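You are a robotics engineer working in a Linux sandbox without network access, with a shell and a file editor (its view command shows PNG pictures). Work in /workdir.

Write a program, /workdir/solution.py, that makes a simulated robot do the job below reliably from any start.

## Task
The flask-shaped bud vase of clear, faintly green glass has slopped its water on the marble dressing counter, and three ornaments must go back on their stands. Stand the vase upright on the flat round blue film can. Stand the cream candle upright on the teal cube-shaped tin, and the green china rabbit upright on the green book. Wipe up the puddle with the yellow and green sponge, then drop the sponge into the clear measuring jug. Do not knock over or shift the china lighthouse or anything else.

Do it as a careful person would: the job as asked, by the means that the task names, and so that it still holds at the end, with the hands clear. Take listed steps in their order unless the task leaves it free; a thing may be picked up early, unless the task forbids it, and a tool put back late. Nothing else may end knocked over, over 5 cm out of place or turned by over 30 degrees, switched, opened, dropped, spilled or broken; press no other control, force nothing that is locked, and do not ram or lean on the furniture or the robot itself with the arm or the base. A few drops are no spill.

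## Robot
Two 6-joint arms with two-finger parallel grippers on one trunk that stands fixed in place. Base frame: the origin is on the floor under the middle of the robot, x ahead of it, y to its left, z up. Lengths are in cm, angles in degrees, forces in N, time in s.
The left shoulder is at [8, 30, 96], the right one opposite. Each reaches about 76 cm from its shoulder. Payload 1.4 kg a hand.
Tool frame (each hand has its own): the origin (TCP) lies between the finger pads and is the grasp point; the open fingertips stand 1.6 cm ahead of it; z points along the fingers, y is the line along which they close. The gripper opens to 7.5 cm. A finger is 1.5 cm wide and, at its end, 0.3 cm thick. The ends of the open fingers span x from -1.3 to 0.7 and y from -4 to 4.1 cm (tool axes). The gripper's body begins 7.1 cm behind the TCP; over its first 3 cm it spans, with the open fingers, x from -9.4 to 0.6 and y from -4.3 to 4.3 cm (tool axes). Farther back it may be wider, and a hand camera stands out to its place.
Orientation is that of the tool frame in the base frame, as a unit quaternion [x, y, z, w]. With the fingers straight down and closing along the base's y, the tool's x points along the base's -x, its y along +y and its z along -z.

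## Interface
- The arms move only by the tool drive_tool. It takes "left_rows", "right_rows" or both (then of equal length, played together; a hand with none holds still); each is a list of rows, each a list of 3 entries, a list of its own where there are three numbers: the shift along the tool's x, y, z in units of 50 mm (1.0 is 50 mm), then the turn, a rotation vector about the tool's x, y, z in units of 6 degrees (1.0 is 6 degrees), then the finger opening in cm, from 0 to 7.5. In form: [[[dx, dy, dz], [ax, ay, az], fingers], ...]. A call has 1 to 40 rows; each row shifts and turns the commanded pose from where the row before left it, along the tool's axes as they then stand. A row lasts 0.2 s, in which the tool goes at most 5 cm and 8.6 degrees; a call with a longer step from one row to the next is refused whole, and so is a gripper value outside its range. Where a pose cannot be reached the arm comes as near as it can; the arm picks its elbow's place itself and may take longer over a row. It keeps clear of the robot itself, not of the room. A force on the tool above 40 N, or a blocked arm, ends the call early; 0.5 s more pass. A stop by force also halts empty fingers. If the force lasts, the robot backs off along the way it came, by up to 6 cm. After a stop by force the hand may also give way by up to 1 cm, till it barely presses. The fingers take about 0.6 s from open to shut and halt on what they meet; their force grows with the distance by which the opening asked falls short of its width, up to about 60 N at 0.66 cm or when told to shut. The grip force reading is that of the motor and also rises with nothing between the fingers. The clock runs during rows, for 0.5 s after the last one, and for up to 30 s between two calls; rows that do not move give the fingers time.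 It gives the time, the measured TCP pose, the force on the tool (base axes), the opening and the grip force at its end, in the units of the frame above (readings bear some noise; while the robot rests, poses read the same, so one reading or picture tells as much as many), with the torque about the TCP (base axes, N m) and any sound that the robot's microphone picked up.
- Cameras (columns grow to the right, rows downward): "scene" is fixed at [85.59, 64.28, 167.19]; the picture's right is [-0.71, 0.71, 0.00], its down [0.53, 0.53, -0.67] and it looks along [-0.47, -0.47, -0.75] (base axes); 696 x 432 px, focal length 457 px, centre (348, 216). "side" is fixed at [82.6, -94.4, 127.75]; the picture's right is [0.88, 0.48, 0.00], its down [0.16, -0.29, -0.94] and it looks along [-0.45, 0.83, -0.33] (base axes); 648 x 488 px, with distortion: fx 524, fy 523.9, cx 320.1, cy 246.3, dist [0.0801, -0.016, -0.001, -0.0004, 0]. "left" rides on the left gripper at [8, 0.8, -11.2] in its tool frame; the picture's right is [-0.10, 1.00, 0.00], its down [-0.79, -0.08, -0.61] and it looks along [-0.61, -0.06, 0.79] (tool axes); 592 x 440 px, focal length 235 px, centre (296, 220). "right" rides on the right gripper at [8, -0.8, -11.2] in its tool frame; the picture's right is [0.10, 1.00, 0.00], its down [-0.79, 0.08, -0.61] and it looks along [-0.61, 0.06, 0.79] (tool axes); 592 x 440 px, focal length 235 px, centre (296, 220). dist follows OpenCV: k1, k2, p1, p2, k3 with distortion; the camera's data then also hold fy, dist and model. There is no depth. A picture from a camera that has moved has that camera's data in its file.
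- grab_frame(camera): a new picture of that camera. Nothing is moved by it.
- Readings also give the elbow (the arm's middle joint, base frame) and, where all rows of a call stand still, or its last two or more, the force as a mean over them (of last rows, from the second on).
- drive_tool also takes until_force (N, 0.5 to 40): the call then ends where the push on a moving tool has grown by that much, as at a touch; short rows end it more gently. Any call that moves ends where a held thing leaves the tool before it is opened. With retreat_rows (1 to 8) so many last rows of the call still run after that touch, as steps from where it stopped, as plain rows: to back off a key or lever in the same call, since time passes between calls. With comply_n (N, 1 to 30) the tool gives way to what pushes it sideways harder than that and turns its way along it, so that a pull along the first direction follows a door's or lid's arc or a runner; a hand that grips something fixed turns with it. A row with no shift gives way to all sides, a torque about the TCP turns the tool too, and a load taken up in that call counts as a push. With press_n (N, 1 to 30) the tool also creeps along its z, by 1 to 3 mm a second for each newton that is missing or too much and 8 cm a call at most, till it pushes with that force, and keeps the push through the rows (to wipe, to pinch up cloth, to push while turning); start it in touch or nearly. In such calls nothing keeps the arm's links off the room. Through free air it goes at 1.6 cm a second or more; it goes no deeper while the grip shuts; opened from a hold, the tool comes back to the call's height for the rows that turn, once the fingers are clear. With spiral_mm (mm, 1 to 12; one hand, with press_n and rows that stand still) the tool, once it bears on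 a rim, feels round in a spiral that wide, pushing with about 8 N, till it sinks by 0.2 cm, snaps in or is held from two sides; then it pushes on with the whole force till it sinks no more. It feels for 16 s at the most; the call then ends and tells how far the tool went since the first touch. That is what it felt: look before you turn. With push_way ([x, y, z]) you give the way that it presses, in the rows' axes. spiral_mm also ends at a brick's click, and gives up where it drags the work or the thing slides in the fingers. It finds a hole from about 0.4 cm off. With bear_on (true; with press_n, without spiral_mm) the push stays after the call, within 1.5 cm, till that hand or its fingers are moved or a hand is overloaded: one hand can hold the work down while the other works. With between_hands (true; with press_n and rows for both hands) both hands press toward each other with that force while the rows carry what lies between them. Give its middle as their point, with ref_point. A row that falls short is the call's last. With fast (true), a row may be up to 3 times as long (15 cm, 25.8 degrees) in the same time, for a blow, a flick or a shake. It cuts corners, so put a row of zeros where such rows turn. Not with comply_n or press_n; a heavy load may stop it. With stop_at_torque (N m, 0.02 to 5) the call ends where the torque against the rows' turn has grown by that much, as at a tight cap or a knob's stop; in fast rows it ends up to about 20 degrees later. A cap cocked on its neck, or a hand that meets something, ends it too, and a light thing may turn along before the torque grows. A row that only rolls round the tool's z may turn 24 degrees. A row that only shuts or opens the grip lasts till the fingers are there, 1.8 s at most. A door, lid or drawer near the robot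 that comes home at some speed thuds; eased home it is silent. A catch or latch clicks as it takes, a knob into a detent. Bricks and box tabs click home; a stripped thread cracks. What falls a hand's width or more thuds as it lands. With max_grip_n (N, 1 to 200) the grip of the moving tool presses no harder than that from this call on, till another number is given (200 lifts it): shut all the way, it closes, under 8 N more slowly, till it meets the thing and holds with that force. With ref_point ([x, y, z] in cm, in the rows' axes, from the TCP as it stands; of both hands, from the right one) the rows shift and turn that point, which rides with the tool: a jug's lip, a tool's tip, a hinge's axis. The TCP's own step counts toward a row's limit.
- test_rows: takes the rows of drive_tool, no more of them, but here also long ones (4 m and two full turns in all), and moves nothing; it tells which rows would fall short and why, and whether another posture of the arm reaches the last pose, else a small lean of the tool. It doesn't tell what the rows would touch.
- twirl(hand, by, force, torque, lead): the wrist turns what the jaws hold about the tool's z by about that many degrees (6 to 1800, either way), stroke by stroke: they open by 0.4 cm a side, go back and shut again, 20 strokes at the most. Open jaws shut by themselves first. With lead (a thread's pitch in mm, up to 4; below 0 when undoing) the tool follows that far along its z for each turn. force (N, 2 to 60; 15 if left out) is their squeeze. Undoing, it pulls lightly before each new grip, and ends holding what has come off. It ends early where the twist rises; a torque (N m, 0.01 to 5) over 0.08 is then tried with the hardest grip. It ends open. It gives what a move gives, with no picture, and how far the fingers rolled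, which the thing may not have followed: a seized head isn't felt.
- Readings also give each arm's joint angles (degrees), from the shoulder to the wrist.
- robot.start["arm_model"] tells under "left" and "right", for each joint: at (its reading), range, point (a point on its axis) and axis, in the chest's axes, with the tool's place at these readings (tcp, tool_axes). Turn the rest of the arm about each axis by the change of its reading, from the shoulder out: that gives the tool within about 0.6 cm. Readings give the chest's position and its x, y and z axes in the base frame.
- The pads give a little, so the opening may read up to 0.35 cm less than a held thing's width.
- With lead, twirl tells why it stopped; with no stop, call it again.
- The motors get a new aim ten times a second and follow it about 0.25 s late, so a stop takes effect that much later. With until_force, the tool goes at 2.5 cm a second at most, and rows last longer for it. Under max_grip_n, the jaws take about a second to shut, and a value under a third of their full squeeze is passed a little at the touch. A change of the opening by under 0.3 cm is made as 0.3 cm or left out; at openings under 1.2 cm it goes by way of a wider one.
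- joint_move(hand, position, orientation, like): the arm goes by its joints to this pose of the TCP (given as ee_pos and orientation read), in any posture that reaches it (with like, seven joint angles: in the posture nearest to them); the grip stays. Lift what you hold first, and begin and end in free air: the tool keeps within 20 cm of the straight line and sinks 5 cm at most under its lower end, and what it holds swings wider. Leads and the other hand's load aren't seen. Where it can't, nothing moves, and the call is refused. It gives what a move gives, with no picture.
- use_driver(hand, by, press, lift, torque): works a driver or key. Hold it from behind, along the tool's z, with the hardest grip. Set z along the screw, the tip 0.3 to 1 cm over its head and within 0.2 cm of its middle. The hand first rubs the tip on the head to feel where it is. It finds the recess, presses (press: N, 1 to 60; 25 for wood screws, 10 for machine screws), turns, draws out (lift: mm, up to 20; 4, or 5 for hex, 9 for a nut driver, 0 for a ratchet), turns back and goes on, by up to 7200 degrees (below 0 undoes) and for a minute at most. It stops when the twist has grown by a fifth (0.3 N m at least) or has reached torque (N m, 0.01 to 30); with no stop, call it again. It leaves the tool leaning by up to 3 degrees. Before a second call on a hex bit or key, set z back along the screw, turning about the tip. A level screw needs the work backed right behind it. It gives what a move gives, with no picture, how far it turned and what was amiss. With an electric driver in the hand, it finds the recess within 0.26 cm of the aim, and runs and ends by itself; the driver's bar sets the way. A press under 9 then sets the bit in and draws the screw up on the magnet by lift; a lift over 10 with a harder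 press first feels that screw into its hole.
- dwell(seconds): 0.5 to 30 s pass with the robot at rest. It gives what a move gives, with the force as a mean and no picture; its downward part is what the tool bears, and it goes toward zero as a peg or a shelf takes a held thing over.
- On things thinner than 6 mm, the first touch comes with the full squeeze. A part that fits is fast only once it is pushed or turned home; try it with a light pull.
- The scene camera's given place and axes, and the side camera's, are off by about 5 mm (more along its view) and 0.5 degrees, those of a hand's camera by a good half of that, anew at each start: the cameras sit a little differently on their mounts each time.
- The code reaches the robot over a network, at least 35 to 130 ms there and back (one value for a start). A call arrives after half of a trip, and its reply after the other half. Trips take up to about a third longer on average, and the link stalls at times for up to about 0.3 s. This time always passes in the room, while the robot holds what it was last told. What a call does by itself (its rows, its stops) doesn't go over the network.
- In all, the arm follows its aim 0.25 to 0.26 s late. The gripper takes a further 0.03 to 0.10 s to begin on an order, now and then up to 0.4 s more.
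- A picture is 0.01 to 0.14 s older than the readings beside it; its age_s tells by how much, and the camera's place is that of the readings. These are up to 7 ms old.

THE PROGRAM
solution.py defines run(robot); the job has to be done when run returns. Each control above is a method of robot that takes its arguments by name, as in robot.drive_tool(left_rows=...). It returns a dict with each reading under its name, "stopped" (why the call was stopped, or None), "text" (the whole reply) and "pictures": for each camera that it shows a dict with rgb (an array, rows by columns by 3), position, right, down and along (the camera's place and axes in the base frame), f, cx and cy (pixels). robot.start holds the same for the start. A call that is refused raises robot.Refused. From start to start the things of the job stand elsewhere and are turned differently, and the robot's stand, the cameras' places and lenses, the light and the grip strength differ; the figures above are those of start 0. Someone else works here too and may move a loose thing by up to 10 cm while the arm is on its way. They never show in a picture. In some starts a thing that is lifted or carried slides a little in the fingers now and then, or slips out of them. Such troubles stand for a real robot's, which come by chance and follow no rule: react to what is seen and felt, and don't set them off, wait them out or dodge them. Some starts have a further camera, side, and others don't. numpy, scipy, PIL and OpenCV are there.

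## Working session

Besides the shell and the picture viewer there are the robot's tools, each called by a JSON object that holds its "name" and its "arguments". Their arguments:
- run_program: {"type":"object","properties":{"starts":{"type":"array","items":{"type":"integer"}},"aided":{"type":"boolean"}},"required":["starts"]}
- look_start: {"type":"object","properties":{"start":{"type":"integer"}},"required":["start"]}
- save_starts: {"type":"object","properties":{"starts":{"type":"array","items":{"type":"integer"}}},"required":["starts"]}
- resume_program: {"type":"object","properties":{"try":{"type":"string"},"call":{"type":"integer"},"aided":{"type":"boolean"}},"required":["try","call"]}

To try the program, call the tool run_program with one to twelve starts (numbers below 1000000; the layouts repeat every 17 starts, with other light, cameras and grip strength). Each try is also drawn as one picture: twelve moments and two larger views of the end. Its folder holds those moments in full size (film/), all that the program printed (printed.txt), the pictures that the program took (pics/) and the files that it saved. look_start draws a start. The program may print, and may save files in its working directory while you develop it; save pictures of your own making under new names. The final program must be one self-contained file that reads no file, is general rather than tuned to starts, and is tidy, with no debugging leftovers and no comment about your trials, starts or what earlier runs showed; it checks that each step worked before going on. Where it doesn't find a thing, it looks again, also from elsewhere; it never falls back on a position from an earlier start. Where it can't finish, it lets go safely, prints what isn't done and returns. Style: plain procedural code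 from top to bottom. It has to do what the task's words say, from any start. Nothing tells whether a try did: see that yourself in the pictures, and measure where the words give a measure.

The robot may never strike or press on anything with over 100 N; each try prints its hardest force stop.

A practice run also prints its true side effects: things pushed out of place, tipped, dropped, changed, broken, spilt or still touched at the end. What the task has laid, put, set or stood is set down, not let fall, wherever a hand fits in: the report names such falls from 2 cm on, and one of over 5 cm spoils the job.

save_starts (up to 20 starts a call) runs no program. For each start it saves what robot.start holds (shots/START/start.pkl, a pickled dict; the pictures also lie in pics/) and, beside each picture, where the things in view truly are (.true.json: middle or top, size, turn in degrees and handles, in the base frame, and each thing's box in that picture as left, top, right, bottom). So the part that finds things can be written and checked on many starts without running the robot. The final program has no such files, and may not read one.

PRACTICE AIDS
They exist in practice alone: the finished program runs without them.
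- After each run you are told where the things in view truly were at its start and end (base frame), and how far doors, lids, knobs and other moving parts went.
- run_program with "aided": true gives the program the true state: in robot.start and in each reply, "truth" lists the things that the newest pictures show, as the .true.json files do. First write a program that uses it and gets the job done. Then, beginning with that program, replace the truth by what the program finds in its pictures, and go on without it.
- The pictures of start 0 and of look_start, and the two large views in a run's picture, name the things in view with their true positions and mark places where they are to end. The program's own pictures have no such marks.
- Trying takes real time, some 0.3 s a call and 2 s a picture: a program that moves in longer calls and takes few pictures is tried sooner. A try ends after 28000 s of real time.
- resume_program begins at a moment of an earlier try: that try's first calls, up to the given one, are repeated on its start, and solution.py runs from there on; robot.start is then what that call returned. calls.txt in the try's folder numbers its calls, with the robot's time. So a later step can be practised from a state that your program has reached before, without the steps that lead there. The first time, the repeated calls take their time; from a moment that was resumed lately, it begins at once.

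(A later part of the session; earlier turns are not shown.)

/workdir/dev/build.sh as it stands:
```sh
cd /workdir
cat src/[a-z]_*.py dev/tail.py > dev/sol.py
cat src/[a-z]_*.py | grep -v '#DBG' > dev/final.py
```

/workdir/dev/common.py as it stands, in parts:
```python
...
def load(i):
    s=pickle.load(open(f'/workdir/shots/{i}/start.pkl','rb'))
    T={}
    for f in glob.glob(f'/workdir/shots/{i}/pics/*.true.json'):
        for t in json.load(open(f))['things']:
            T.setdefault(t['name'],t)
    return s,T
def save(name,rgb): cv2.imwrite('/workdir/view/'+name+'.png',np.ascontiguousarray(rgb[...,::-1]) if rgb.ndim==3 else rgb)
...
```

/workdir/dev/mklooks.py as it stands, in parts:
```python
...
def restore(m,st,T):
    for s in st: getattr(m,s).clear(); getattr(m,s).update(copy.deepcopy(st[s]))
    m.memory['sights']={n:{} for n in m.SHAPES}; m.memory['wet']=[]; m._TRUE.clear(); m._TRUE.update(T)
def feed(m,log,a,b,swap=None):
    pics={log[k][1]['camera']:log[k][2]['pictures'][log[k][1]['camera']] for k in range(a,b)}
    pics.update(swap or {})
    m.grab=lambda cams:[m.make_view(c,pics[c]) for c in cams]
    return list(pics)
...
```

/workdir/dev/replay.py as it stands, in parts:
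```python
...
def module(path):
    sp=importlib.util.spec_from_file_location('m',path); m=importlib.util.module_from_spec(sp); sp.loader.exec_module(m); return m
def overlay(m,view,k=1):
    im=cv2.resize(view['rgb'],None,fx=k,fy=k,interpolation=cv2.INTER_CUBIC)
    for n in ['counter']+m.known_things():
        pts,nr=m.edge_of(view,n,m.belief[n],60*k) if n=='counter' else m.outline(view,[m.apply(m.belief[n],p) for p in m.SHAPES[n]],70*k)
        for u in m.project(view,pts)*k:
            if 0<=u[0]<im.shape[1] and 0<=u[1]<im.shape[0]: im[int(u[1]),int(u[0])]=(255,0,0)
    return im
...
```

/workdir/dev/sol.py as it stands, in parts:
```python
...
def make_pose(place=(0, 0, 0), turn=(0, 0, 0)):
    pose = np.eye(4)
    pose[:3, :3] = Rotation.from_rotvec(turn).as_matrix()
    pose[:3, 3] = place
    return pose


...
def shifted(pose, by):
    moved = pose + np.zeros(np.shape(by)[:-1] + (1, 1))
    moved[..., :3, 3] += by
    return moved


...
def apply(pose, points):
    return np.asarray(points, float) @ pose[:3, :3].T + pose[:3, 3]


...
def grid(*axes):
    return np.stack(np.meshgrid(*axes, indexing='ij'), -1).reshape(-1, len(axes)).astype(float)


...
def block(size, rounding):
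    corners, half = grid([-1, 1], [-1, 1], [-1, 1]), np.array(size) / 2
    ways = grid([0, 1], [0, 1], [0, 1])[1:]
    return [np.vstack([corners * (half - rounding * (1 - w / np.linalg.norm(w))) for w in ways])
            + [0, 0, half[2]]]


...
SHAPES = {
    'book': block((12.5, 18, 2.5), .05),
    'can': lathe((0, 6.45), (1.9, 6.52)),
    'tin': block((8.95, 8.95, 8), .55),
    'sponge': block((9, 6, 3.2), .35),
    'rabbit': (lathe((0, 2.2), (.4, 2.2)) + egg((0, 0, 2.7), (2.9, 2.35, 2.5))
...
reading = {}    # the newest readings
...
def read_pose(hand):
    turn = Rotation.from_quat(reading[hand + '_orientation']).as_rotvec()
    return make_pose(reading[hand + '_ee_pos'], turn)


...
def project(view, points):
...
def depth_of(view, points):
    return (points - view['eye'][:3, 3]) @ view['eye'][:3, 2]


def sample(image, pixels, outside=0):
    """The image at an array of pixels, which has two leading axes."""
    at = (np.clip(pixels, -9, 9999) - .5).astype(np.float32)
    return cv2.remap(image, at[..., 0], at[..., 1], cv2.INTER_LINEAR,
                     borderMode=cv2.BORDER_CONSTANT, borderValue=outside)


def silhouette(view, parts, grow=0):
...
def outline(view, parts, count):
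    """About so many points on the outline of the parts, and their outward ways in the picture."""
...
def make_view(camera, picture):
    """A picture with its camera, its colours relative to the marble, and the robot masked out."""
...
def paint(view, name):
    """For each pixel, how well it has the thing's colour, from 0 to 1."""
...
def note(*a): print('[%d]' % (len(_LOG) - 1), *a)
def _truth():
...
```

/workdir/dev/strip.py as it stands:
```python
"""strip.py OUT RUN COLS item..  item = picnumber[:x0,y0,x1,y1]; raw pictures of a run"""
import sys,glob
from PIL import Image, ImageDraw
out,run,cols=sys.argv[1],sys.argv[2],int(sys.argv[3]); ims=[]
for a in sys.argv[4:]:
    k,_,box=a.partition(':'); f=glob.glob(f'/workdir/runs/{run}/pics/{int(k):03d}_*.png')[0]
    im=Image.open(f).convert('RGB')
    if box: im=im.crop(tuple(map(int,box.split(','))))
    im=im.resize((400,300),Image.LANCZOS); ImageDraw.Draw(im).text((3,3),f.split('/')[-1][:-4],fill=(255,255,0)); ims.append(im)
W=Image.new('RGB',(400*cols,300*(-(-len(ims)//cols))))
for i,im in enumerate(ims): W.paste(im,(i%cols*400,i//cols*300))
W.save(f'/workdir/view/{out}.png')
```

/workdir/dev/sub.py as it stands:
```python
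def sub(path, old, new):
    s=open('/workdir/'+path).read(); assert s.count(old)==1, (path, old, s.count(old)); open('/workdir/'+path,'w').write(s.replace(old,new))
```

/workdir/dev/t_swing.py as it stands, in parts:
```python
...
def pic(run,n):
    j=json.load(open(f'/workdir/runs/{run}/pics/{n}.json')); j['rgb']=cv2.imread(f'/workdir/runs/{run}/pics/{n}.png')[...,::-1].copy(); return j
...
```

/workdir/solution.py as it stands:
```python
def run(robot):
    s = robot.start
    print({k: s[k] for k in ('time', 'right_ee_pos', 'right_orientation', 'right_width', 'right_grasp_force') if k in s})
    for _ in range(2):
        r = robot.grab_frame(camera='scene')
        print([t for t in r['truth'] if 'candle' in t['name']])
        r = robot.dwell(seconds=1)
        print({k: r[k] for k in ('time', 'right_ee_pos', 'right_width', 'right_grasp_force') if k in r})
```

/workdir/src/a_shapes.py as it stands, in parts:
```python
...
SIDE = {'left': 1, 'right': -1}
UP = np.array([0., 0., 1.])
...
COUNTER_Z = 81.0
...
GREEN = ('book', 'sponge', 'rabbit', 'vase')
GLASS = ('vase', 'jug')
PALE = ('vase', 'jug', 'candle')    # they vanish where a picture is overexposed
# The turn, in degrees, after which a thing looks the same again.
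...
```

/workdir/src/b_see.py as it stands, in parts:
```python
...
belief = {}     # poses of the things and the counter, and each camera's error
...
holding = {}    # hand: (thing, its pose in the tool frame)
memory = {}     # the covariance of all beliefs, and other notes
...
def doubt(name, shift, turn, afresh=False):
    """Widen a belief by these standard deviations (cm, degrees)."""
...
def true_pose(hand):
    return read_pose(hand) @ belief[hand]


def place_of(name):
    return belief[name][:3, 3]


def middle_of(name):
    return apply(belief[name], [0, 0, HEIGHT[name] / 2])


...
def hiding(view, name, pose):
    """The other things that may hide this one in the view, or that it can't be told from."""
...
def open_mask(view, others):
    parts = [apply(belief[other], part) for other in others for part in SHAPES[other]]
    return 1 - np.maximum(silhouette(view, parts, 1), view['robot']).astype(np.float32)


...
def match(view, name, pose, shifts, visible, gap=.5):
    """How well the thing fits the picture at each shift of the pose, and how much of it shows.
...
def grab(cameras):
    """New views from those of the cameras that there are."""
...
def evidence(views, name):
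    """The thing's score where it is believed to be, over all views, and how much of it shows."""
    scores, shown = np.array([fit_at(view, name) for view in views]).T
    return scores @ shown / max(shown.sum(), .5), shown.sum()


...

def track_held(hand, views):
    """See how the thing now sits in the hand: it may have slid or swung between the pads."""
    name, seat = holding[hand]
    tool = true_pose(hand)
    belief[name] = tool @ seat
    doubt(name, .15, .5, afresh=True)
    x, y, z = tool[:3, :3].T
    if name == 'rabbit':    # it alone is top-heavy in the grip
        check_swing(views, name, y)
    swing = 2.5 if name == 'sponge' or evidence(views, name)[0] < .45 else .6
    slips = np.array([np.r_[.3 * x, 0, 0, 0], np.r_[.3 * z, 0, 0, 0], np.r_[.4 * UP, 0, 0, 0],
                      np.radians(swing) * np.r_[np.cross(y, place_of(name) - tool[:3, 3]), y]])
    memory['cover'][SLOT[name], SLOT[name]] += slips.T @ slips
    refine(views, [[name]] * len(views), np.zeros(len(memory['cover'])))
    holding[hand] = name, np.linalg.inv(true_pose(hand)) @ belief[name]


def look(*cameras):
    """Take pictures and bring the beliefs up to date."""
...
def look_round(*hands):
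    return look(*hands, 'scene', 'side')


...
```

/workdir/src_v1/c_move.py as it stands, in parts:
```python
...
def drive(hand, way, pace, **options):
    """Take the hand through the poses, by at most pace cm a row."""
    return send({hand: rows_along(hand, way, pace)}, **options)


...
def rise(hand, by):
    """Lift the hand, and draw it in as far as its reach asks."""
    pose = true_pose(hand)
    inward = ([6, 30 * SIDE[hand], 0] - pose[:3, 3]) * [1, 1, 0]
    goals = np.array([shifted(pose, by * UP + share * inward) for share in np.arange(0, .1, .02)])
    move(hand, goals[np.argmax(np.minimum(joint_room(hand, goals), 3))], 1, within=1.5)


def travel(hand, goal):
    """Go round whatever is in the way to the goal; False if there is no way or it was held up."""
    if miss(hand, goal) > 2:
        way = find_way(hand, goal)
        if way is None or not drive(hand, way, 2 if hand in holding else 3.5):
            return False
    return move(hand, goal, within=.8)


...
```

```bash
cd /workdir && cp dev/final_v1.py solution.py && cp -r src src_wip && diff -r src_v1 src_wip | head -150; cp src_v1/*.py src/; cat dev/t_swing.py; ls dev/looks | tr '\n' ' '
```

```text
diff -r src_v1/a_shapes.py src_wip/a_shapes.py
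36a37,45
> def turned(pose, turn, about):
>     """The pose, turned about a point by a rotation vector."""
>     return make_pose(about, turn) @ shifted(pose, -about)
> 
> 
> def lean_of(pose):
>     return np.degrees(np.arccos(np.clip(pose[2, 2], -1, 1)))
> 
> 
110a120,121
> # A toppled rabbit comes to lie on either side: the turns from upright, as rotation vectors in degrees.
> TOPPLED = [(100, 14, 0), (-100, 14, 0)]
diff -r src_v1/b_see.py src_wip/b_see.py
65a66,73
> def bottom_of(name, pose):
>     return apply(pose, np.vstack(SHAPES[name]))[:, 2].min()
> 
> 
> def lies(pose):
>     return lean_of(pose) > 45
> 
> 
296c304,305
<         turns = np.radians(np.arange(0, PERIOD.get(name, 1), 45 if name == 'rabbit' else 15))
---
>         period, apart = (360, 20) if lies(middle) else (PERIOD.get(name, 1), 45 if name == 'rabbit' else 15)
>         turns = np.radians(np.arange(0, period, apart))
311,312c320
<             pose = base.copy()
<             pose[:3, :3] = make_pose(turn=UP * turn)[:3, :3] @ base[:3, :3]
---
>             pose = turned(base, UP * turn, apply(base, UP * HEIGHT.get(name, 0) / 3))
319c327
<         turns = np.radians(np.arange(-2, 3) * (12 if name == 'rabbit' else 4)) if name in PERIOD else [0]
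---
>         turns = np.arange(-2, 3) * (turns[1] / 3.75) if len(turns) > 1 else [0]
542a551,561
> def search_near(name, views, turn=(0, 0, 0)):
>     """The best pose and score of the thing, so turned from upright, on the counter or a stand near its old place."""
>     rest = make_pose(turn=np.radians(turn))
>     rest[2, 3] = -bottom_of(name, rest) * lies(rest)
>     areas = [([*place_of(name)[:2], COUNTER_Z], 12)]
>     areas += [(top_of(stand), GIRTH[stand]) for stand in STAND_OF.values() if stand in belief and name in LOOSE
>               and np.linalg.norm((place_of(stand) - place_of(name))[:2]) < 16]
>     return max((search(name, views, shifted(rest, middle), (reach, reach))[:2] for middle, reach in areas),
>                key=lambda found: found[1])
> 
> 
555,559c574
<     areas = [([*place_of(name)[:2], COUNTER_Z], 12)]
<     areas += [(top_of(stand), GIRTH[stand]) for stand in STAND_OF.values() if stand in belief and name in LOOSE
<               and np.linalg.norm((place_of(stand) - place_of(name))[:2]) < 16]
<     pose, best, _ = max((search(name, views, make_pose(middle), (reach, reach)) for middle, reach in areas),
<                         key=lambda found: found[1])
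---
>     pose, best = search_near(name, views)
574a590,599
> def find_toppled(views, name):
>     """Search for a lost thing as it would lie if it had toppled."""
>     pose, score = max((search_near(name, views, turn) for turn in TOPPLED), key=lambda found: found[1])
>     note('   FAIL toppled? %.2f' % score, pose[:3, 3].round(1), pose[:3, 2].round(2))  #DBG
>     if score > .45:
>         adopt(name, pose)
>         memory['lost'].discard(name)
>         settle(views)
> 
> 
583a609,623
> def check_swing(views, name, axis):
>     """Try whether the held thing has swung far about the line between the pads."""
>     angles, shifts = np.arange(-120, 121, 8), grid(*[[-.5, 0, .5]] * 3)
>     poses = [turned(belief[name], np.radians(angle) * axis, apply(belief[name], UP * HOLD[name][0]))
>              for angle in angles]
>     masks = [open_mask(view, hiding(view, name, belief[name])) for view in views]
>     scores = np.array([sum(match(view, name, pose, shifts, mask)[0] for view, mask in zip(views, masks))
>                        for pose in poses])
>     k, j = np.unravel_index(scores.argmax(), scores.shape)
>     memory['swing'] = (angles[k], scores.max(), scores[abs(angles) < 10].max(), scores.max(1))  #DBG
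>     if scores[k, j] > scores[abs(angles) < 10].max() + .15:
>         note('   FAIL swing %d %.2f was %.2f' % memory['swing'][:3])  #DBG
>         belief[name] = shifted(poses[k], shifts[j])
> 
> 
590a631,632
>     if name == 'rabbit':    # it alone is top-heavy in the grip
>         check_swing(views, name, y)
"""t_swing.py: check_swing on all logged looks with the rabbit in the hand"""
from mklooks import *
import glob,json
def pic(run,n):
    j=json.load(open(f'/workdir/runs/{run}/pics/{n}.json')); j['rgb']=cv2.imread(f'/workdir/runs/{run}/pics/{n}.png')[...,::-1].copy(); return j
def test(run):
    m=module('/workdir/dev/sol.py'); m.note=lambda *a:None; m.report=lambda v:None; m.follow=lambda v,n:False
    log=pickle.load(open(f'/workdir/runs/{run}/log.pkl','rb')); out=[]
    for a,b,st,T in pickle.load(open(f'looks/{run}.pkl','rb')):
        if not any(h[0]=='rabbit' for h in st['holding'].values()): continue
        restore(m,st,T); m.look(*feed(m,log,a,b)); s=m.memory['swing']; far=np.abs(np.arange(-120,121,8))>20
        out.append('%d:%d/%.2f(%+.2f,far%+.2f)'%(b-1,s[0],s[1],s[1]-s[2],s[3][far].max()-s[2]))
    return run,out
if __name__=='__main__':
    m=module('/workdir/dev/sol.py'); m.note=lambda *a:None; m.report=lambda v:None; m.follow=lambda v,n:False
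    log=pickle.load(open('/workdir/runs/019_start79/log.pkl','rb')); np.set_printoptions(precision=2,suppress=True,linewidth=220)
    L=[l for l in pickle.load(open('looks/019_start79.pkl','rb')) if any(h[0]=='rabbit' for h in l[2]['holding'].values())]; ims=[]
    for (a,b,st,T),n in zip(L,(121,126,130)):
      for cams in (('right','scene','side'),('right','scene')):
        restore(m,st,T); P={c:pic('018_start79','%03d_%s'%(n+i,c)) for i,c in enumerate(cams)}
        eye=lambda p: m.make_pose(p['position'])@np.block([[np.c_[p['right'],p['down'],p['along']],np.zeros((3,1))],[np.zeros((1,3)),1]])
        new=eye(P['right'])@np.linalg.inv(eye(log[a][2]['pictures']['right']))@m.read_pose('right')
        m.reading['right_ee_pos']=new[:3,3].tolist(); m.reading['right_orientation']=m.Rotation.from_matrix(new[:3,:3]).as_quat().tolist()
        m.belief['rabbit']=m.true_pose('right')@m.holding['right'][1]
        feed(m,log,a,b,P); V=m.look(*cams); print(n,len(cams),m.memory['swing'][:3],'lean',m.lean_of(m.belief['rabbit']),m.memory['swing'][3][::2])
    if len(sys.argv)>1:
        with Pool(2) as p:
            for run,out in p.imap(test,[f[6:-4] for f in sorted(glob.glob('looks/*.pkl'))]): print(run[:3]+run[9:],' '.join(out[:6]))
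011_start59.pkl 012_start63.pkl 012_start64.pkl 012_start65.pkl 012_start66.pkl 012_start67.pkl 012_start68.pkl 012_start69.pkl 016_start100005.pkl 016_start130003.pkl 016_start170007.pkl 016_start180008.pkl 016_start230012.pkl 016_start260015.pkl 016_start270016.pkl 016_start310019.pkl 016_start320020.pkl 016_start350023.pkl 016_start420029.pkl 016_start480035.pkl 017_start100005.pkl 017_start110001.pkl 017_start160006.pkl 017_start170007.pkl 017_start260015.pkl 017_start270016.pkl 017_start290018.pkl 017_start320020.pkl 019_start79.pkl 
```

```bash
cd /workdir/dev && cat sub.py && cat > e1.py <<'E'
from sub import sub
sub('src/b_see.py','''def track_held(hand, views):''','''def check_slide(views, name):
    """Try whether the held thing has slid far down between the pads."""
    poses = shifted(belief[name], grid([0], [0], np.arange(0, -5.5, -.4)))
    shifts = grid(*[[-.4, 0, .4]] * 2, [0])
    masks = [open_mask(view, hiding(view, name, belief[name])) for view in views]
    scores = np.array([sum(match(view, name, pose, shifts, mask)[0] for view, mask in zip(views, masks)).max()
                       for pose in poses])
    memory['slide'] = scores  #DBG
    if scores.max() > scores[:2].max() + .08:
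        note('   FAIL slide %.1f' % (.4 * scores.argmax()), scores.round(2))  #DBG
        belief[name] = poses[scores.argmax()]


def track_held(hand, views):''')
sub('src/b_see.py','''    belief[name] = tool @ seat
    doubt(name, .15, .5, afresh=True)''','''    belief[name] = tool @ seat
    check_slide(views, name)
    doubt(name, .15, .5, afresh=True)''')
E
PYTHONPATH=. python3 e1.py; sh build.sh
cat > t_slide.py <<'E'
"""t_slide.py: held-thing looks with the believed seat raised by 0 / 3 cm; hand camera alone or hand+scene"""
from mklooks import *
import glob
def test(run):
    m=module('/workdir/dev/sol.py'); m.note=lambda *a:None; m.report=lambda v:None; m.follow=lambda v,n:False
    log=pickle.load(open(f'/workdir/runs/{run}/log.pkl','rb')); out=[]; seen={}
    for a,b,st,T in pickle.load(open(f'looks/{run}.pkl','rb')):
        if not st['holding']: continue
        hand=list(st['holding'])[0]; name=st['holding'][hand][0]
        if log[a][1]['camera']!=hand: continue
        seen[name]=seen.get(name,0)+1
        if seen[name]>2: continue
        for cams in ([hand],[hand,'scene']):
            for up in (0,3):
                restore(m,st,T); feed(m,log,a,b)
                tool=m.true_pose(hand); m.holding[hand]=name,np.linalg.inv(tool)@m.shifted(tool@m.holding[hand][1],up*m.UP)
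                for k in range(a,b):
                    for t in log[k][2].get('truth') or []: m._TRUE[t['name']]=t
                m.look(*cams)
                out.append((run,b-1,name,len(cams),up,m.middle_of(name)-m._truth()[name],m.memory['slide']))
    return out
if __name__=='__main__':
    runs=[f[6:-4] for f in sorted(glob.glob('looks/*.pkl'))]
    with Pool(2) as p: R=sum(p.map(test,runs,1),[])
    pickle.dump(R,open('slide.pkl','wb')); np.set_printoptions(precision=2,suppress=True,linewidth=220)
    for name in ('vase','candle','rabbit','sponge'):
        for n in (1,2):
            for up in (0,3):
                S=[r for r in R if r[2:5]==(name,n,up)]; e=np.array([r[5][2] for r in S]); g=np.array([r[6].max()-r[6][:2].max() for r in S])
                print(name,n,up,len(S),'z err pct',np.percentile(e,[0,10,50,90,100]),'n>1:',(abs(e)>1).sum(),'gain',np.percentile(g,[0,10,50,90,100]))
E
time timeout 570 python3 t_slide.py
```

```text
def sub(path, old, new):
    s=open('/workdir/'+path).read(); assert s.count(old)==1, (path, old, s.count(old)); open('/workdir/'+path,'w').write(s.replace(old,new))
vase 1 0 58 z err pct [-1.39 -0.21 -0.07  0.09  1.11] n>1: 3 gain [0.   0.   0.   0.   0.01]
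vase 1 3 58 z err pct [-1.4  -0.25 -0.05  0.13  4.11] n>1: 4 gain [0.   0.11 0.27 0.38 0.49]
vase 2 0 58 z err pct [-0.33 -0.21 -0.07  0.08  1.06] n>1: 1 gain [0.   0.   0.   0.   0.01]
vase 2 3 58 z err pct [-0.28 -0.21 -0.07  0.12  4.11] n>1: 2 gain [0.   0.16 0.32 0.57 0.73]
candle 1 0 57 z err pct [-3.22 -0.33 -0.03  0.19  0.4 ] n>1: 4 gain [0.   0.   0.   0.07 0.12]
candle 1 3 57 z err pct [-2.18 -0.85 -0.06  0.44  3.  ] n>1: 7 gain [0.07 0.19 0.41 0.51 0.61]
candle 2 0 57 z err pct [-4.8  -0.34 -0.05  0.11  0.31] n>1: 4 gain [0.   0.   0.   0.02 0.18]
candle 2 3 57 z err pct [-1.04 -0.32 -0.05  0.11  0.44] n>1: 1 gain [0.22 0.45 0.72 0.87 0.92]
rabbit 1 0 57 z err pct [-0.96 -0.81 -0.52 -0.18  0.24] n>1: 0 gain [0.   0.   0.   0.05 0.11]
rabbit 1 3 57 z err pct [-0.98 -0.84 -0.55  0.17  3.14] n>1: 5 gain [0.03 0.13 0.31 0.39 0.49]
rabbit 2 0 57 z err pct [-0.99 -0.81 -0.39  0.16  0.41] n>1: 0 gain [0.   0.   0.   0.04 0.12]
rabbit 2 3 57 z err pct [-1.04 -0.83 -0.46  0.36  3.14] n>1: 4 gain [0.03 0.13 0.31 0.5  0.57]
sponge 1 0 58 z err pct [-6.56 -0.73 -0.45 -0.18  0.05] n>1: 2 gain [0.   0.   0.   0.03 0.05]
sponge 1 3 58 z err pct [-3.11 -0.85 -0.52 -0.21  0.73] n>1: 2 gain [0.01 0.24 0.43 0.87 0.94]
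sponge 2 0 58 z err pct [-5.91 -0.92 -0.48 -0.19 -0.09] n>1: 4 gain [0.   0.   0.01 0.13 0.39]
sponge 2 3 58 z err pct [-1.34 -0.94 -0.51 -0.24 -0.07] n>1: 4 gain [0.13 0.33 0.72 1.27 1.61]
real	5m0.803s
user	9m6.509s
sys	0m24.312s
```

```bash
cd /workdir/dev && python3 -c "
import pickle,numpy as np
np.set_printoptions(precision=2,suppress=True,linewidth=220)
for r in pickle.load(open('slide.pkl','rb')):
    if abs(r[5][2])>1.05 and r[2]!='sponge' and (r[4]==0 or r[2]!='rabbit'): print(r[0][:3]+r[0][9:],r[1:5],r[5].round(1),(r[6]*100).astype(int))
"
```

```text
01263 (71, 'candle', 1, 0) [-0.1 -0.  -3.2] [39 43 49 47 43 48 50 51 55 49 40 33 23 13]
01263 (71, 'candle', 1, 3) [-0.1 -0.  -1.8] [14 13 18 16 20 21 29 32 45 48 43 47 48 46]
01267 (94, 'candle', 1, 3) [ 0.8  0.5 -1.1] [21 22 25 27 40 49 61 65 67 67 68 66 60 55]
016180008 (61, 'candle', 1, 0) [-0.   0.1 -3.2] [31 39 47 34 41 41 43 46 49 43 32 27 23 20]
016180008 (61, 'candle', 1, 3) [ 0.   0.1 -2.2] [13 14 14 14 17 19 28 29 33 41 38 34 38 42]
016180008 (61, 'candle', 2, 0) [-0.   0.1 -3.2] [ 34  42  47  24  33  35  41  45  55  44  29   9  -3 -11]
016260015 (68, 'candle', 1, 0) [-0.1 -0.7 -1.2] [51 49 42 46 45 45 46 47 38 28 23 14 13 10]
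016260015 (68, 'candle', 1, 3) [-0.1 -0.7 -1.3] [25 24 31 43 46 48 46 50 50 49 42 45 44 45]
016270016 (39, 'vase', 1, 3) [ 1.9 -1.5  4.1] [19  9 11 12 13 14 15 11 13 12 14 12  7  2]
016270016 (39, 'vase', 2, 3) [ 1.9 -1.5  4.1] [19  9 11 12 13 14 14 11 13 12 14 12  6  2]
016480035 (25, 'vase', 1, 0) [1.  0.1 1.1] [ 36  24  24  26  20  18   4   4   7  -4  -8 -10  -7  -4]
016480035 (25, 'vase', 1, 3) [1.  0.2 1.3] [25 30 29 34 41 41 38 35 38 24 24 17 19 12]
017100005 (71, 'candle', 1, 3) [-0.3 -0.8  3. ] [-18 -14 -14 -16 -16 -10  -7 -12 -13 -19 -21  -9  -9 -11]
017100005 (71, 'candle', 2, 0) [ 0.6 -0.6 -4.8] [-30 -29 -24 -17 -20 -27 -34 -26 -24 -12 -12 -11 -16 -13]
017260015 (73, 'candle', 1, 3) [ 0.3 -0.7  2.2] [  9  -5   8  15  14  16  15  13  16  13  11   7   0 -10]
017270016 (44, 'vase', 1, 0) [ 1.7 -1.   1.1] [ 15  24  15   0  -5  -5  -3  -9 -10  -6  -4  -3  -6  -4]
017270016 (44, 'vase', 1, 3) [ 1.4 -0.8  1.7] [ 9 17 10 18 19 17 10 12 15 17 10  4 -2 -1]
017270016 (44, 'vase', 2, 0) [ 1.7 -1.   1.1] [ 15  24  15   0  -5  -5  -3  -9 -10  -6  -4  -3  -6  -4]
017270016 (44, 'vase', 2, 3) [ 1.5 -0.9  1.7] [ 9 17 10 18 19 17 10 12 16 17 10  4 -2 -1]
017290018 (26, 'vase', 1, 0) [ 0.6 -0.2 -1.4] [34 28 25 30 18 11  9  5  8 19 14  8  6  8]
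017290018 (26, 'vase', 1, 3) [ 0.6 -0.2 -1.4] [19 19 25 25 31 33 32 30 34 26 31 22 14  9]
017320020 (63, 'candle', 1, 0) [ 0.1  0.1 -3.2] [21 29 32 36 33 36 37 38 41 40 27 19 23  9]
017320020 (63, 'candle', 1, 3) [ 0.1  0.1 -2.2] [15 12 12 12 15 23 33 25 21 31 33 34 36 36]
017320020 (63, 'candle', 2, 0) [ 0.1  0.1 -3.2] [ 23  31  36  39  32  35  40  40  45  41  22   3   0 -24]
```

```bash
cd /workdir/dev && cat > t_show.py <<'E'
"""t_show.py RUN:call:name ..: hand view + paint of a held thing after the look"""
from mklooks import *
ims=[]
m=module('/workdir/dev/sol.py'); m.note=lambda *a:None; m.report=lambda v:None; m.follow=lambda v,n:False; m.check_slide=lambda *a:None
for arg in sys.argv[1:]:
    run,k,name=arg.split(':'); log=pickle.load(open(f'/workdir/runs/{run}/log.pkl','rb'))
    for a,b,st,T in pickle.load(open(f'looks/{run}.pkl','rb')):
        if b-1==int(k):
            restore(m,st,T); v=m.look(*feed(m,log,a,b))[0]
            im=overlay(m,v); p=np.dstack([m.paint(v,name)*255]*3).astype(np.uint8); p[m.open_mask(v,m.hiding(v,name,m.belief[name]))<.5]=(0,0,120)
            ims.append(np.vstack([im[:330,150:450],p[:330,150:450]]))
C.save('a',np.hstack(ims))
E
python3 t_show.py 012_start63:71:candle 016_start180008:61:candle 017_start320020:63:candle 016_start260015:68:candle 017_start100005:71:candle
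```

```text
(no output)
```

View /workdir/view/a.png

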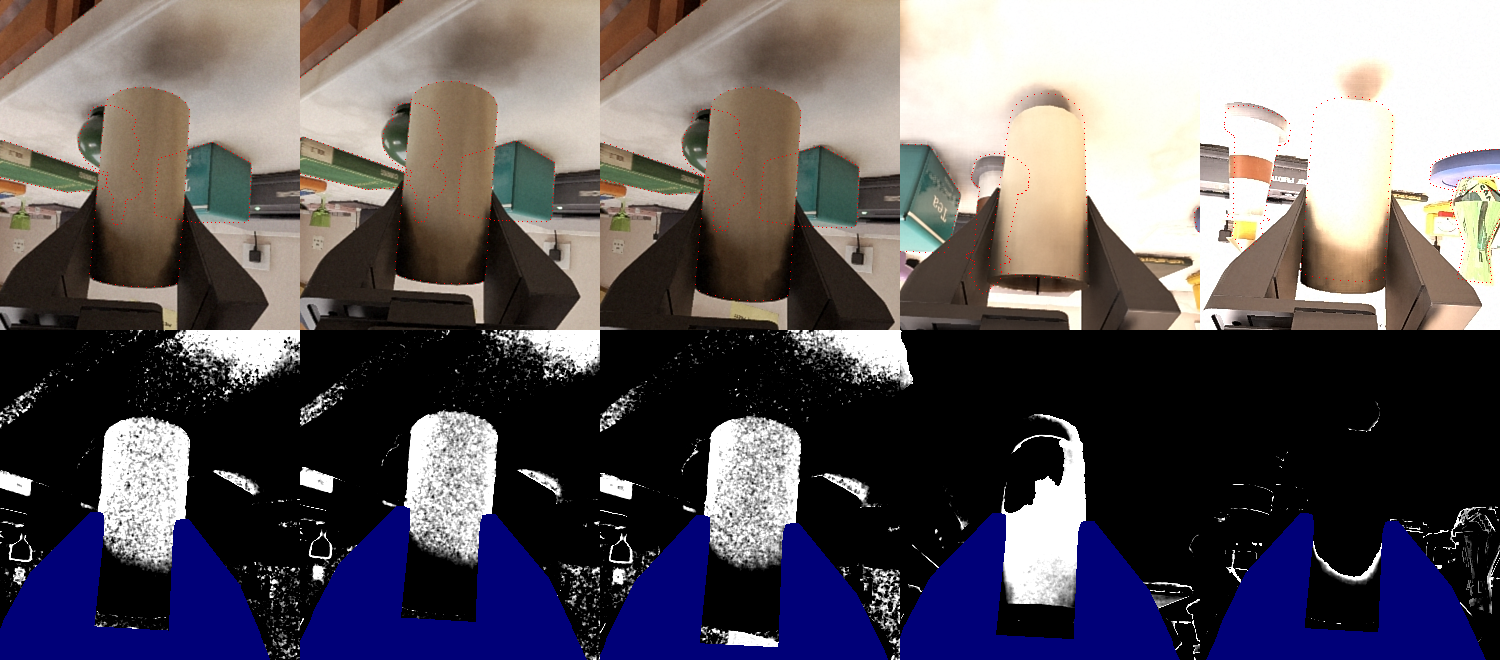

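```bash
cd /workdir/dev && cat > mkheld.py <<'E'
"""mkheld.py: held.pkl = for looks with a held thing, the state after the whole look (no slide search), pictures and truth"""
from mklooks import *
import glob
def one(run):
    m=module('/workdir/dev/final_v1.py'); m._TRUE={}; m.follow=lambda v,n:False; sol=module('/workdir/dev/sol.py')
    log=pickle.load(open(f'/workdir/runs/{run}/log.pkl','rb')); out=[]; seen={}
    for a,b,st,T in pickle.load(open(f'looks/{run}.pkl','rb')):
        if not st['holding']: continue
        hand=list(st['holding'])[0]; name=st['holding'][hand][0]
        if log[a][1]['camera']!=hand: continue
        seen[name]=seen.get(name,0)+1
        if seen[name]>2: continue
        restore(m,st,T); feed(m,log,a,b); m.track_held=lambda h,v:None; m.look(hand,'scene')
        m.belief[name]=m.true_pose(hand)@m.holding[hand][1]
        sol._TRUE.clear(); sol._TRUE.update(T)
        pics={log[k][1]['camera']:log[k][2]['pictures'][log[k][1]['camera']] for k in range(a,b) if log[k][1]['camera']!='side'}
        st=copy.deepcopy(dict(belief=m.belief,memory={x:y for x,y in m.memory.items() if x not in('sights','wet')},holding=m.holding,mount=m.mount,reading=m.reading))
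        out.append(dict(id=f'{run[:3]}_{run[9:]}:{b-1}',hand=hand,name=name,st=st,pics=pics,true=sol._truth()[name]))
    return out
if __name__=='__main__':
    with Pool(2) as p: R=sum(p.map(one,[f[6:-4] for f in sorted(glob.glob('looks/*.pkl'))],1),[])
    pickle.dump(R,open('held.pkl','wb')); print(len(R))
E
time python3 mkheld.py; ls -la held.pkl
cat > t_slide.py <<'E'
"""t_slide.py: paint and edge score curves over the drop, on held.pkl"""
from mklooks import *
R=pickle.load(open('held.pkl','rb')); m=module('/workdir/dev/sol.py')
D=np.arange(-4,5.5,.4)
def edges(v):
    s=cv2.GaussianBlur(v['rgb'].astype(np.float32),(0,0),1.)
    g=np.hypot(cv2.Sobel(s,-1,1,0),cv2.Sobel(s,-1,0,1)).max(2)/8
    return cv2.dilate(np.clip((g-2)/3,0,1),np.ones((7,7) if v['camera'] in m.SIDE else (2,2),np.uint8))
def test(i):
    r=R[i]; restore(m,r['st'],{}); name=r['name']; out=[]
    shifts=m.grid(*[[-.4,0,.4]]*2,[0])
    for c in (r['hand'],'scene'):
        v=m.make_view(c,r['pics'][c]); mask=m.open_mask(v,m.hiding(v,name,m.belief[name])); e=edges(v); A=[];B=[]
        for d in D:
            pose=m.shifted(m.belief[name],-d*m.UP)
            A.append(m.match(v,name,pose,shifts,mask)[0])
            pts,_=m.outline(v,[m.apply(pose,p) for p in m.SHAPES[name]],48)
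            B.append(m.sample((e-.5)*mask,m.project(v,pts+shifts[:,None])).mean(1) if len(pts) else np.zeros(9))
        out.append((A,B))
    return r['id'],name,m.middle_of(name)[2]-r['true'][2],np.array(out)
if __name__=='__main__':
    with Pool(2) as p: pickle.dump(p.map(test,range(len(R))),open('slide.pkl','wb'))
E
time python3 t_slide.py
cat > t_slide2.py <<'E'
import pickle,numpy as np
np.set_printoptions(precision=2,suppress=True,linewidth=220)
S=pickle.load(open('slide.pkl','rb')); D=np.arange(-4,5.5,.4)
for name in ('vase','candle','rabbit','sponge'):
  for w in (0,.5,1,2):
    s=f'{name:7s} w{w}'
    for n in (1,2):
        fp=[];tp=[];bad=0
        for id,nm,e,O in S:
            if nm!=name or abs(e)>1.2: continue
            c=(O[:n,0]+w*O[:n,1]).sum(0).max(1)
            fp.append(c[13:].max()-c[10:12].max())
            tp.append(c[2:16].max()-c[2:4].max()); bad+=abs(D[2+c[2:16].argmax()])>1.3
        s+=f' | cams{n} false {np.sort(fp)[-4:]} true {np.sort(tp)[:5]} bad {bad}'
    print(s)
print([(id,nm,round(e,1)) for id,nm,e,O in S if abs(e)>1.2])
E
python3 t_slide2.py
```

```text
230
-rw-r--r-- 1 agent agent 409049102 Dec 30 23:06 held.pkl
vase    w0 | cams1 false [-0.08 -0.06 -0.03  0.07] true [0.03 0.05 0.07 0.11 0.11] bad 0 | cams2 false [-0.08 -0.06 -0.04  0.07] true [0.04 0.06 0.07 0.14 0.15] bad 0
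vase    w0.5 | cams1 false [-0.06 -0.04 -0.03  0.11] true [0.05 0.07 0.11 0.15 0.16] bad 0 | cams2 false [-0.08 -0.05 -0.05  0.11] true [0.07 0.1  0.15 0.16 0.2 ] bad 0
vase    w1 | cams1 false [-0.05 -0.05 -0.03  0.17] true [0.06 0.11 0.16 0.17 0.18] bad 1 | cams2 false [-0.11 -0.07 -0.04  0.17] true [0.11 0.15 0.18 0.21 0.22] bad 1
vase    w2 | cams1 false [-0.04 -0.02  0.04  0.27] true [0.1  0.17 0.2  0.22 0.24] bad 1 | cams2 false [-0.09 -0.07 -0.05  0.27] true [0.22 0.22 0.22 0.23 0.26] bad 1
candle  w0 | cams1 false [0.07 0.1  0.11 0.11] true [0.04 0.06 0.13 0.14 0.15] bad 1 | cams2 false [0.04 0.13 0.14 0.26] true [0.07 0.22 0.35 0.39 0.41] bad 0
candle  w0.5 | cams1 false [0.06 0.06 0.08 0.13] true [0.1  0.13 0.19 0.19 0.19] bad 0 | cams2 false [0.02 0.08 0.11 0.13] true [0.21 0.33 0.5  0.53 0.63] bad 1
candle  w1 | cams1 false [0.02 0.03 0.04 0.05] true [0.17 0.19 0.26 0.29 0.31] bad 0 | cams2 false [0.02 0.03 0.03 0.07] true [0.37 0.44 0.65 0.69 0.87] bad 1
candle  w2 | cams1 false [-0.02 -0.02 -0.01  0.01] true [0.27 0.37 0.47 0.55 0.59] bad 0 | cams2 false [-0.06 -0.05 -0.03  0.04] true [0.69 0.74 1.07 1.11 1.2 ] bad 0
rabbit  w0 | cams1 false [0.02 0.08 0.09 0.11] true [0.1  0.12 0.13 0.14 0.15] bad 3 | cams2 false [0.03 0.08 0.09 0.16] true [0.1  0.12 0.13 0.14 0.15] bad 3
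rabbit  w0.5 | cams1 false [0.07 0.09 0.1  0.14] true [0.14 0.16 0.16 0.17 0.17] bad 1 | cams2 false [0.06 0.09 0.1  0.18] true [0.14 0.16 0.16 0.17 0.18] bad 2
rabbit  w1 | cams1 false [0.1  0.11 0.16 0.19] true [0.18 0.18 0.2  0.21 0.23] bad 6 | cams2 false [0.1  0.1  0.16 0.2 ] true [0.18 0.18 0.19 0.21 0.23] bad 5
rabbit  w2 | cams1 false [0.15 0.24 0.29 0.29] true [0.2  0.26 0.28 0.3  0.35] bad 17 | cams2 false [0.22 0.25 0.27 0.29] true [0.2  0.26 0.28 0.28 0.38] bad 19
sponge  w0 | cams1 false [0.04 0.04 0.04 0.05] true [0.22 0.23 0.23 0.24 0.24] bad 2 | cams2 false [0.23 0.25 0.33 0.34] true [0.14 0.27 0.32 0.36 0.4 ] bad 3
sponge  w0.5 | cams1 false [0.06 0.07 0.08 0.08] true [0.3  0.31 0.31 0.31 0.32] bad 1 | cams2 false [0.25 0.32 0.33 0.33] true [0.29 0.32 0.37 0.52 0.56] bad 3
sponge  w1 | cams1 false [0.09 0.1  0.11 0.11] true [0.37 0.38 0.4  0.4  0.4 ] bad 1 | cams2 false [0.29 0.3  0.33 0.38] true [0.42 0.43 0.45 0.64 0.66] bad 2
sponge  w2 | cams1 false [0.16 0.17 0.17 0.18] true [0.5  0.52 0.55 0.56 0.56] bad 2 | cams2 false [0.33 0.38 0.4  0.45] true [0.63 0.71 0.86 0.86 0.89] bad 2
[('016_100005:154', 'vase', np.float64(-2.0)), ('016_270016:170', 'sponge', np.float64(-1.6)), ('016_270016:197', 'sponge', np.float64(-1.6))]
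real	1m36.181s
user	2m51.479s
sys	0m5.668s

real	0m37.420s
user	1m8.750s
sys	0m2.770s
```

```bash
cd /workdir/dev; cat > t_swing2.py <<'E'
from mklooks import *
import json
R=[r for r in pickle.load(open('held.pkl','rb')) if r['name']=='rabbit']; m=module('/workdir/dev/sol.py')
A=np.r_[-130:-19:10,20:131:10]
def turned(pose,turn,about): return m.make_pose(about,turn)@m.shifted(pose,-about)
def pic(run,n):
    j=json.load(open(f'/workdir/runs/{run}/pics/{n}.json')); j['rgb']=cv2.imread(f'/workdir/runs/{run}/pics/{n}.png')[...,::-1].copy(); return j
def curve(views,hand):
    name='rabbit'; axis=m.true_pose(hand)[:3,1]; out=[]
    for v in views:
        scale=v['f']/m.depth_of(v,m.middle_of(name))
        rest=m.open_mask(v,m.hiding(v,name,m.belief[name]))*(1-m.silhouette(v,[m.apply(m.belief[name],p) for p in m.SHAPES[name]],int(.5*scale)))
        w=rest*(m.paint(v,name)-.4)/scale**2
        out.append([(w*m.silhouette(v,[m.apply(turned(m.belief[name],np.radians(a)*axis,m.apply(m.belief[name],m.UP*2.7)),p) for p in m.SHAPES[name]])).sum() for a in A])
    return np.array(out)
np.set_printoptions(precision=1,suppress=True,linewidth=220)
res=[]
for r in R:
    restore(m,r['st'],{}); c=curve([m.make_view(c,r['pics'][c]) for c in (r['hand'],'scene')],r['hand']); res.append((c.sum(0).max(),c[0].max(),A[c.sum(0).argmax()],r['id']))
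print([(round(a,1),round(b,1),int(c),d) for a,b,c,d in sorted(res)[-8:]])
log=pickle.load(open('/workdir/runs/019_start79/log.pkl','rb')); m.note=lambda *a:None; m.report=lambda v:None; m.follow=lambda v,n:False; m.track_held=lambda *a:None
L=[l for l in pickle.load(open('looks/019_start79.pkl','rb')) if any(h[0]=='rabbit' for h in l[2]['holding'].values())]; ims=[]
for (a,b,st,T),n in zip(L,(121,126,130)):
    cams=('right','scene','side'); restore(m,st,T); P={c:pic('018_start79','%03d_%s'%(n+i,c)) for i,c in enumerate(cams)}
    eye=lambda p: m.make_pose(p['position'])@np.block([[np.c_[p['right'],p['down'],p['along']],np.zeros((3,1))],[np.zeros((1,3)),1]])
    new=eye(P['right'])@np.linalg.inv(eye(log[a][2]['pictures']['right']))@m.read_pose('right')
    m.reading['right_ee_pos']=new[:3,3].tolist(); m.reading['right_orientation']=m.Rotation.from_matrix(new[:3,:3]).as_quat().tolist()
    m.belief['rabbit']=m.true_pose('right')@m.holding['right'][1]
    feed(m,log,a,b,P); V=m.look(*cams); m.belief['rabbit']=m.true_pose('right')@m.holding['right'][1]; c=curve(V,'right'); print(n,A[c.sum(0).argmax()],c.max(1)); print(c[:,12:])
    ims.append(overlay(m,V[0])[:330,130:460])
C.save('a',np.hstack(ims))
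E
time python3 t_swing2.py
```

```text
[(np.float64(0.0), np.float64(0.0), 20, '016_260015:122'), (np.float64(0.0), np.float64(0.0), 20, '016_310019:98'), (np.float64(0.0), np.float64(0.0), 20, '016_480035:95'), (np.float64(0.0), np.float64(0.0), 20, '017_170007:106'), (np.float64(0.0), np.float64(0.0), 20, '017_290018:100'), (np.float64(0.0), np.float64(0.0), 20, '017_320020:96'), (np.float64(0.0), np.float64(0.0), 20, '012_67:139'), (np.float64(0.0), np.float64(0.0), 60, '016_170007:188')]
121 90 [0.  3.8 3.4]
[[ 0.   0.   0.   0.  -0.  -0.  -0.  -0.   0.   0.   0.  -0. ]
 [-0.  -0.2 -0.5 -0.   0.6  1.9  3.8  3.5  2.5  0.8 -0.4 -1.1]
 [-0.9 -2.1 -2.8 -2.6 -1.9  0.   2.8  3.4  3.1  2.3  0.3 -1.3]]
126 80 [0. 1. 0.]
[[ 0.   0.   0.   0.   0.   0.  -0.   0.   0.   0.   0.  -0. ]
 [-0.8 -1.1 -1.2 -1.2 -1.3 -0.3  1.   0.5 -0.2  0.   0.   0. ]
 [-0.9 -1.7 -2.  -2.2 -2.1 -1.1  0.   0.   0.   0.   0.   0. ]]
130 80 [0.  0.8 0. ]
[[ 0.   0.   0.   0.   0.   0.   0.   0.   0.   0.   0.  -0. ]
 [-0.3 -0.7 -0.7 -0.9 -1.  -0.3  0.8  0.4 -0.1  0.   0.   0. ]
 [-0.3 -0.9 -1.1 -0.9 -0.4 -0.   0.   0.   0.   0.   0.   0. ]]
real	0m17.494s
user	0m15.609s
sys	0m1.726s
```

View /workdir/view/a.png

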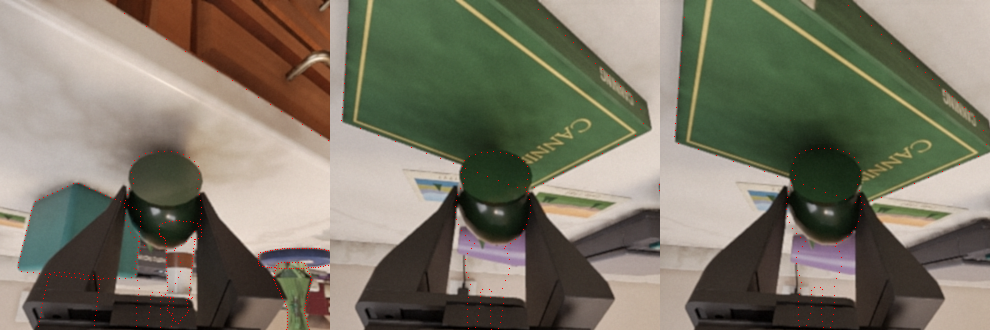

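```bash
cd /workdir && cp src_v1/*.py src/ && grep -n "DBG" src/c_move.py src/d_job.py | cut -c1-170 && cd dev && cat > e1.py <<'E'
from sub import sub
sub('src/a_shapes.py',"""GLASS = ('vase', 'jug')""","""GLASS = ('vase', 'jug')
TALL = ('vase', 'candle')           # they can slide far down between the pads and still be held""")
sub('src/b_see.py','''def track_held(hand, views):''','''def sharp_edges(view):
    """For each pixel, whether a sharp edge runs near it, from -.5 to .5."""
    smooth = cv2.GaussianBlur(view['rgb'].astype(np.float32), (0, 0), 1)
    slope = np.hypot(cv2.Sobel(smooth, -1, 1, 0), cv2.Sobel(smooth, -1, 0, 1)).max(2) / 8
    size = 7 if view['camera'] in SIDE else 2
    return cv2.dilate(np.clip((slope - 3.5) / 3, -.5, .5), np.ones((size, size), np.uint8))


def slide_of(views, name):
    """How far a held thing has slid down between the pads, if by more than a little."""
    drops, shifts = np.arange(0, 5.5, .4), grid(*[[-.4, 0, .4]] * 2, [0])
    scores = np.zeros((len(drops), len(shifts)))
    for view in views:
        visible = open_mask(view, hiding(view, name, belief[name]))
        edges = sharp_edges(view) * visible     # the top lies in the hand's shadow and has no colour
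        for score, pose in zip(scores, shifted(belief[name], -drops[:, None] * UP)):
            points, _ = outline(view, [apply(pose, part) for part in SHAPES[name]], 48)
            if len(points):
                score += match(view, name, pose, shifts, visible)[0]
                score += sample(edges, project(view, points + shifts[:, None])).mean(1)
    if scores.max() > scores[:3].max() + .1: note('   FAIL slide %.1f' % drops[scores.max(1).argmax()], scores.max(1).round(2))  #DBG
    return drops[scores.max(1).argmax()] * (scores.max() > scores[:3].max() + .1)


def track_held(hand, views):''')
sub('src/b_see.py','''    belief[name] = tool @ seat
    doubt(name, .15, .5, afresh=True)
    x, y, z = tool[:3, :3].T
    swing = 2.5 if name == 'sponge' or evidence(views, name)[0] < .45 else .6
''','''    belief[name] = tool @ seat
    slide = slide_of(views, name) if name in TALL else 0
    belief[name] = shifted(belief[name], -slide * UP)
    doubt(name, .15, .5, afresh=True)
    x, y, z = tool[:3, :3].T
    swing = 2.5 if slide or name == 'sponge' or evidence(views, name)[0] < .45 else .6
''')
sub('src/c_move.py','''def travel(hand, goal):''','''def lift(hand, level):
    """Lift the held thing to about this level, and again if it is seen to slide down meanwhile."""
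    name = holding[hand][0]
    for _ in range(3):
        rise(hand, level - place_of(name)[2])
        if hand in holding:
            look_round(hand)
        if hand not in holding or place_of(name)[2] > level - 2.2:
            break


def carry(hand, way):
    """Take a held thing along the way, a tall one in short legs; False if held up or if it slides."""
    name = holding[hand][0]
    run = np.cumsum(np.linalg.norm(np.diff(way[:, :3, 3], axis=0), axis=1))
    legs = np.split(way, np.flatnonzero(np.diff(run // 6)) + 2) if name in TALL else [way]
    for leg in legs[:-1]:
        if not drive(hand, leg, 2):
            return False
        if slide_of(grab([hand]), name):
            level = place_of(name)[2]
            look_round(hand)
            lift(hand, max(level, COUNTER_Z + 3.5))
            return False
    return drive(hand, legs[-1], 2)


def travel(hand, goal):''')
sub('src/c_move.py','''not drive(hand, way, 2 if hand in holding else 3.5):''','''not (carry(hand, way) if hand in holding else drive(hand, way, 3.5)):''')
E
PYTHONPATH=. python3 e1.py; grep -n -A22 "^def take" ../src/d_job.py; grep -n -A14 "^def travel" ../src/c_move.py
```

```text
src/c_move.py:138:    note('   way', hand, goal[:3, 3].round(1), 'worst %.1f' % prices[k, 4:].max())  #DBG
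src/c_move.py:165:            note('   stopped:', stopped or 'FAIL out of reach')  #DBG
src/c_move.py:175:                note('   DROPPED', name, place_of(name).round(1))  #DBG
src/c_move.py:222:        note('   line up', off.round(2))  #DBG
src/d_job.py:36:    report(views)  #DBG
src/d_job.py:129:            note('   abort: moved', (place_of(name) - planned[:3, 3]).round(1), 'swung %.0f' % swung)  #DBG
src/d_job.py:133:        note('   entry', k, off.round(2))  #DBG
src/d_job.py:145:        note('   FAIL close_in', name)  #DBG
src/d_job.py:147:    tell('before grip', hand)  #DBG
src/d_job.py:149:    tell('gripped', hand)  #DBG
src/d_job.py:151:        note('   FAIL width', name)  #DBG
src/d_job.py:157:    tell('lifted', hand)  #DBG
src/d_job.py:160:        note('   slid %.1f' % np.linalg.norm((holding[hand][1] - seat)[:3, 3]))  #DBG
src/d_job.py:162:            note('   FAIL slid', name)  #DBG
src/d_job.py:192:            tell('over', hand)  #DBG
src/d_job.py:213:        tell('lower %.2f' % (place_of(name)[2] - level), hand)  #DBG
src/d_job.py:227:        tell('eased', hand)  #DBG
src/d_job.py:289:            note('FAIL no grasp', name)  #DBG
src/d_job.py:291:        tell_plan(name, hand, cost, grasp, spot if relay else None)  #DBG
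src/d_job.py:322:    note('   wipe cost %.1f' % best[0], middle.round(1), half.round(1), len(lanes))  #DBG
src/d_job.py:342:            tell('wiped', hand)  #DBG
src/d_job.py:385:    note('   drop', options[prices.argmin()], 'price %.1f girth %.1f' % (prices.min(), girth[prices.argmin()]))  #DBG
src/d_job.py:405:            tell('dropping %s' % off.round(1), hand)  #DBG
src/d_job.py:422:    note('   in jug %.2f/%.2f' % (filled / max(weight, .3), weight))  #DBG
src/d_job.py:448:            note('FAIL no grasp for the sponge')  #DBG
src/d_job.py:450:        tell_plan('sponge', hand, cost, grasp, None)  #DBG
141:def take(hand, name, grasp):
142-    """Grip the thing and lift it a little; False if that fails, or if it slides and is put back."""
143-    height, narrowest, widest, squeeze, _ = HOLD[name]
144-    if not close_in(hand, name, grasp):
145-        note('   FAIL close_in', name)  #DBG
146-        return False
147-    tell('before grip', hand)  #DBG
148-    set_fingers(hand, 0, max_grip_n=squeeze)
149-    tell('gripped', hand)  #DBG
150-    if not narrowest < reading[hand + '_width'] < widest:
151-        note('   FAIL width', name)  #DBG
152-        return False
153-    seat = np.linalg.inv(true_pose(hand)) @ belief[name]
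154-    seat[1, 3] -= apply(seat, UP * height)[1]
155-    holding[hand], level = (name, seat), place_of(name)[2]
156-    rise(hand, 3.5)
157-    tell('lifted', hand)  #DBG
158-    if hand in holding:
159-        look_round(hand)
160-        note('   slid %.1f' % np.linalg.norm((holding[hand][1] - seat)[:3, 3]))  #DBG
161-        if np.linalg.norm((holding[hand][1] - seat)[:3, 3]) > 1.8:
162-            note('   FAIL slid', name)  #DBG
163-            let_go(hand, level)
265:def travel(hand, goal):
266-    """Go round whatever is in the way to the goal; False if there is no way or it was held up."""
267-    if miss(hand, goal) > 2:
268-        way = find_way(hand, goal)
269-        if way is None or not (carry(hand, way) if hand in holding else drive(hand, way, 3.5)):
270-            return False
271-    return move(hand, goal, within=.8)
272-
273-
274-def set_fingers(hand, opening, **options):
275-    memory['opening'][hand] = opening
276-    send({hand: [[[0, 0, 0], [0, 0, 0], opening]] * 3}, **options)
277-
278-
279-def backed(pose, distance):
```

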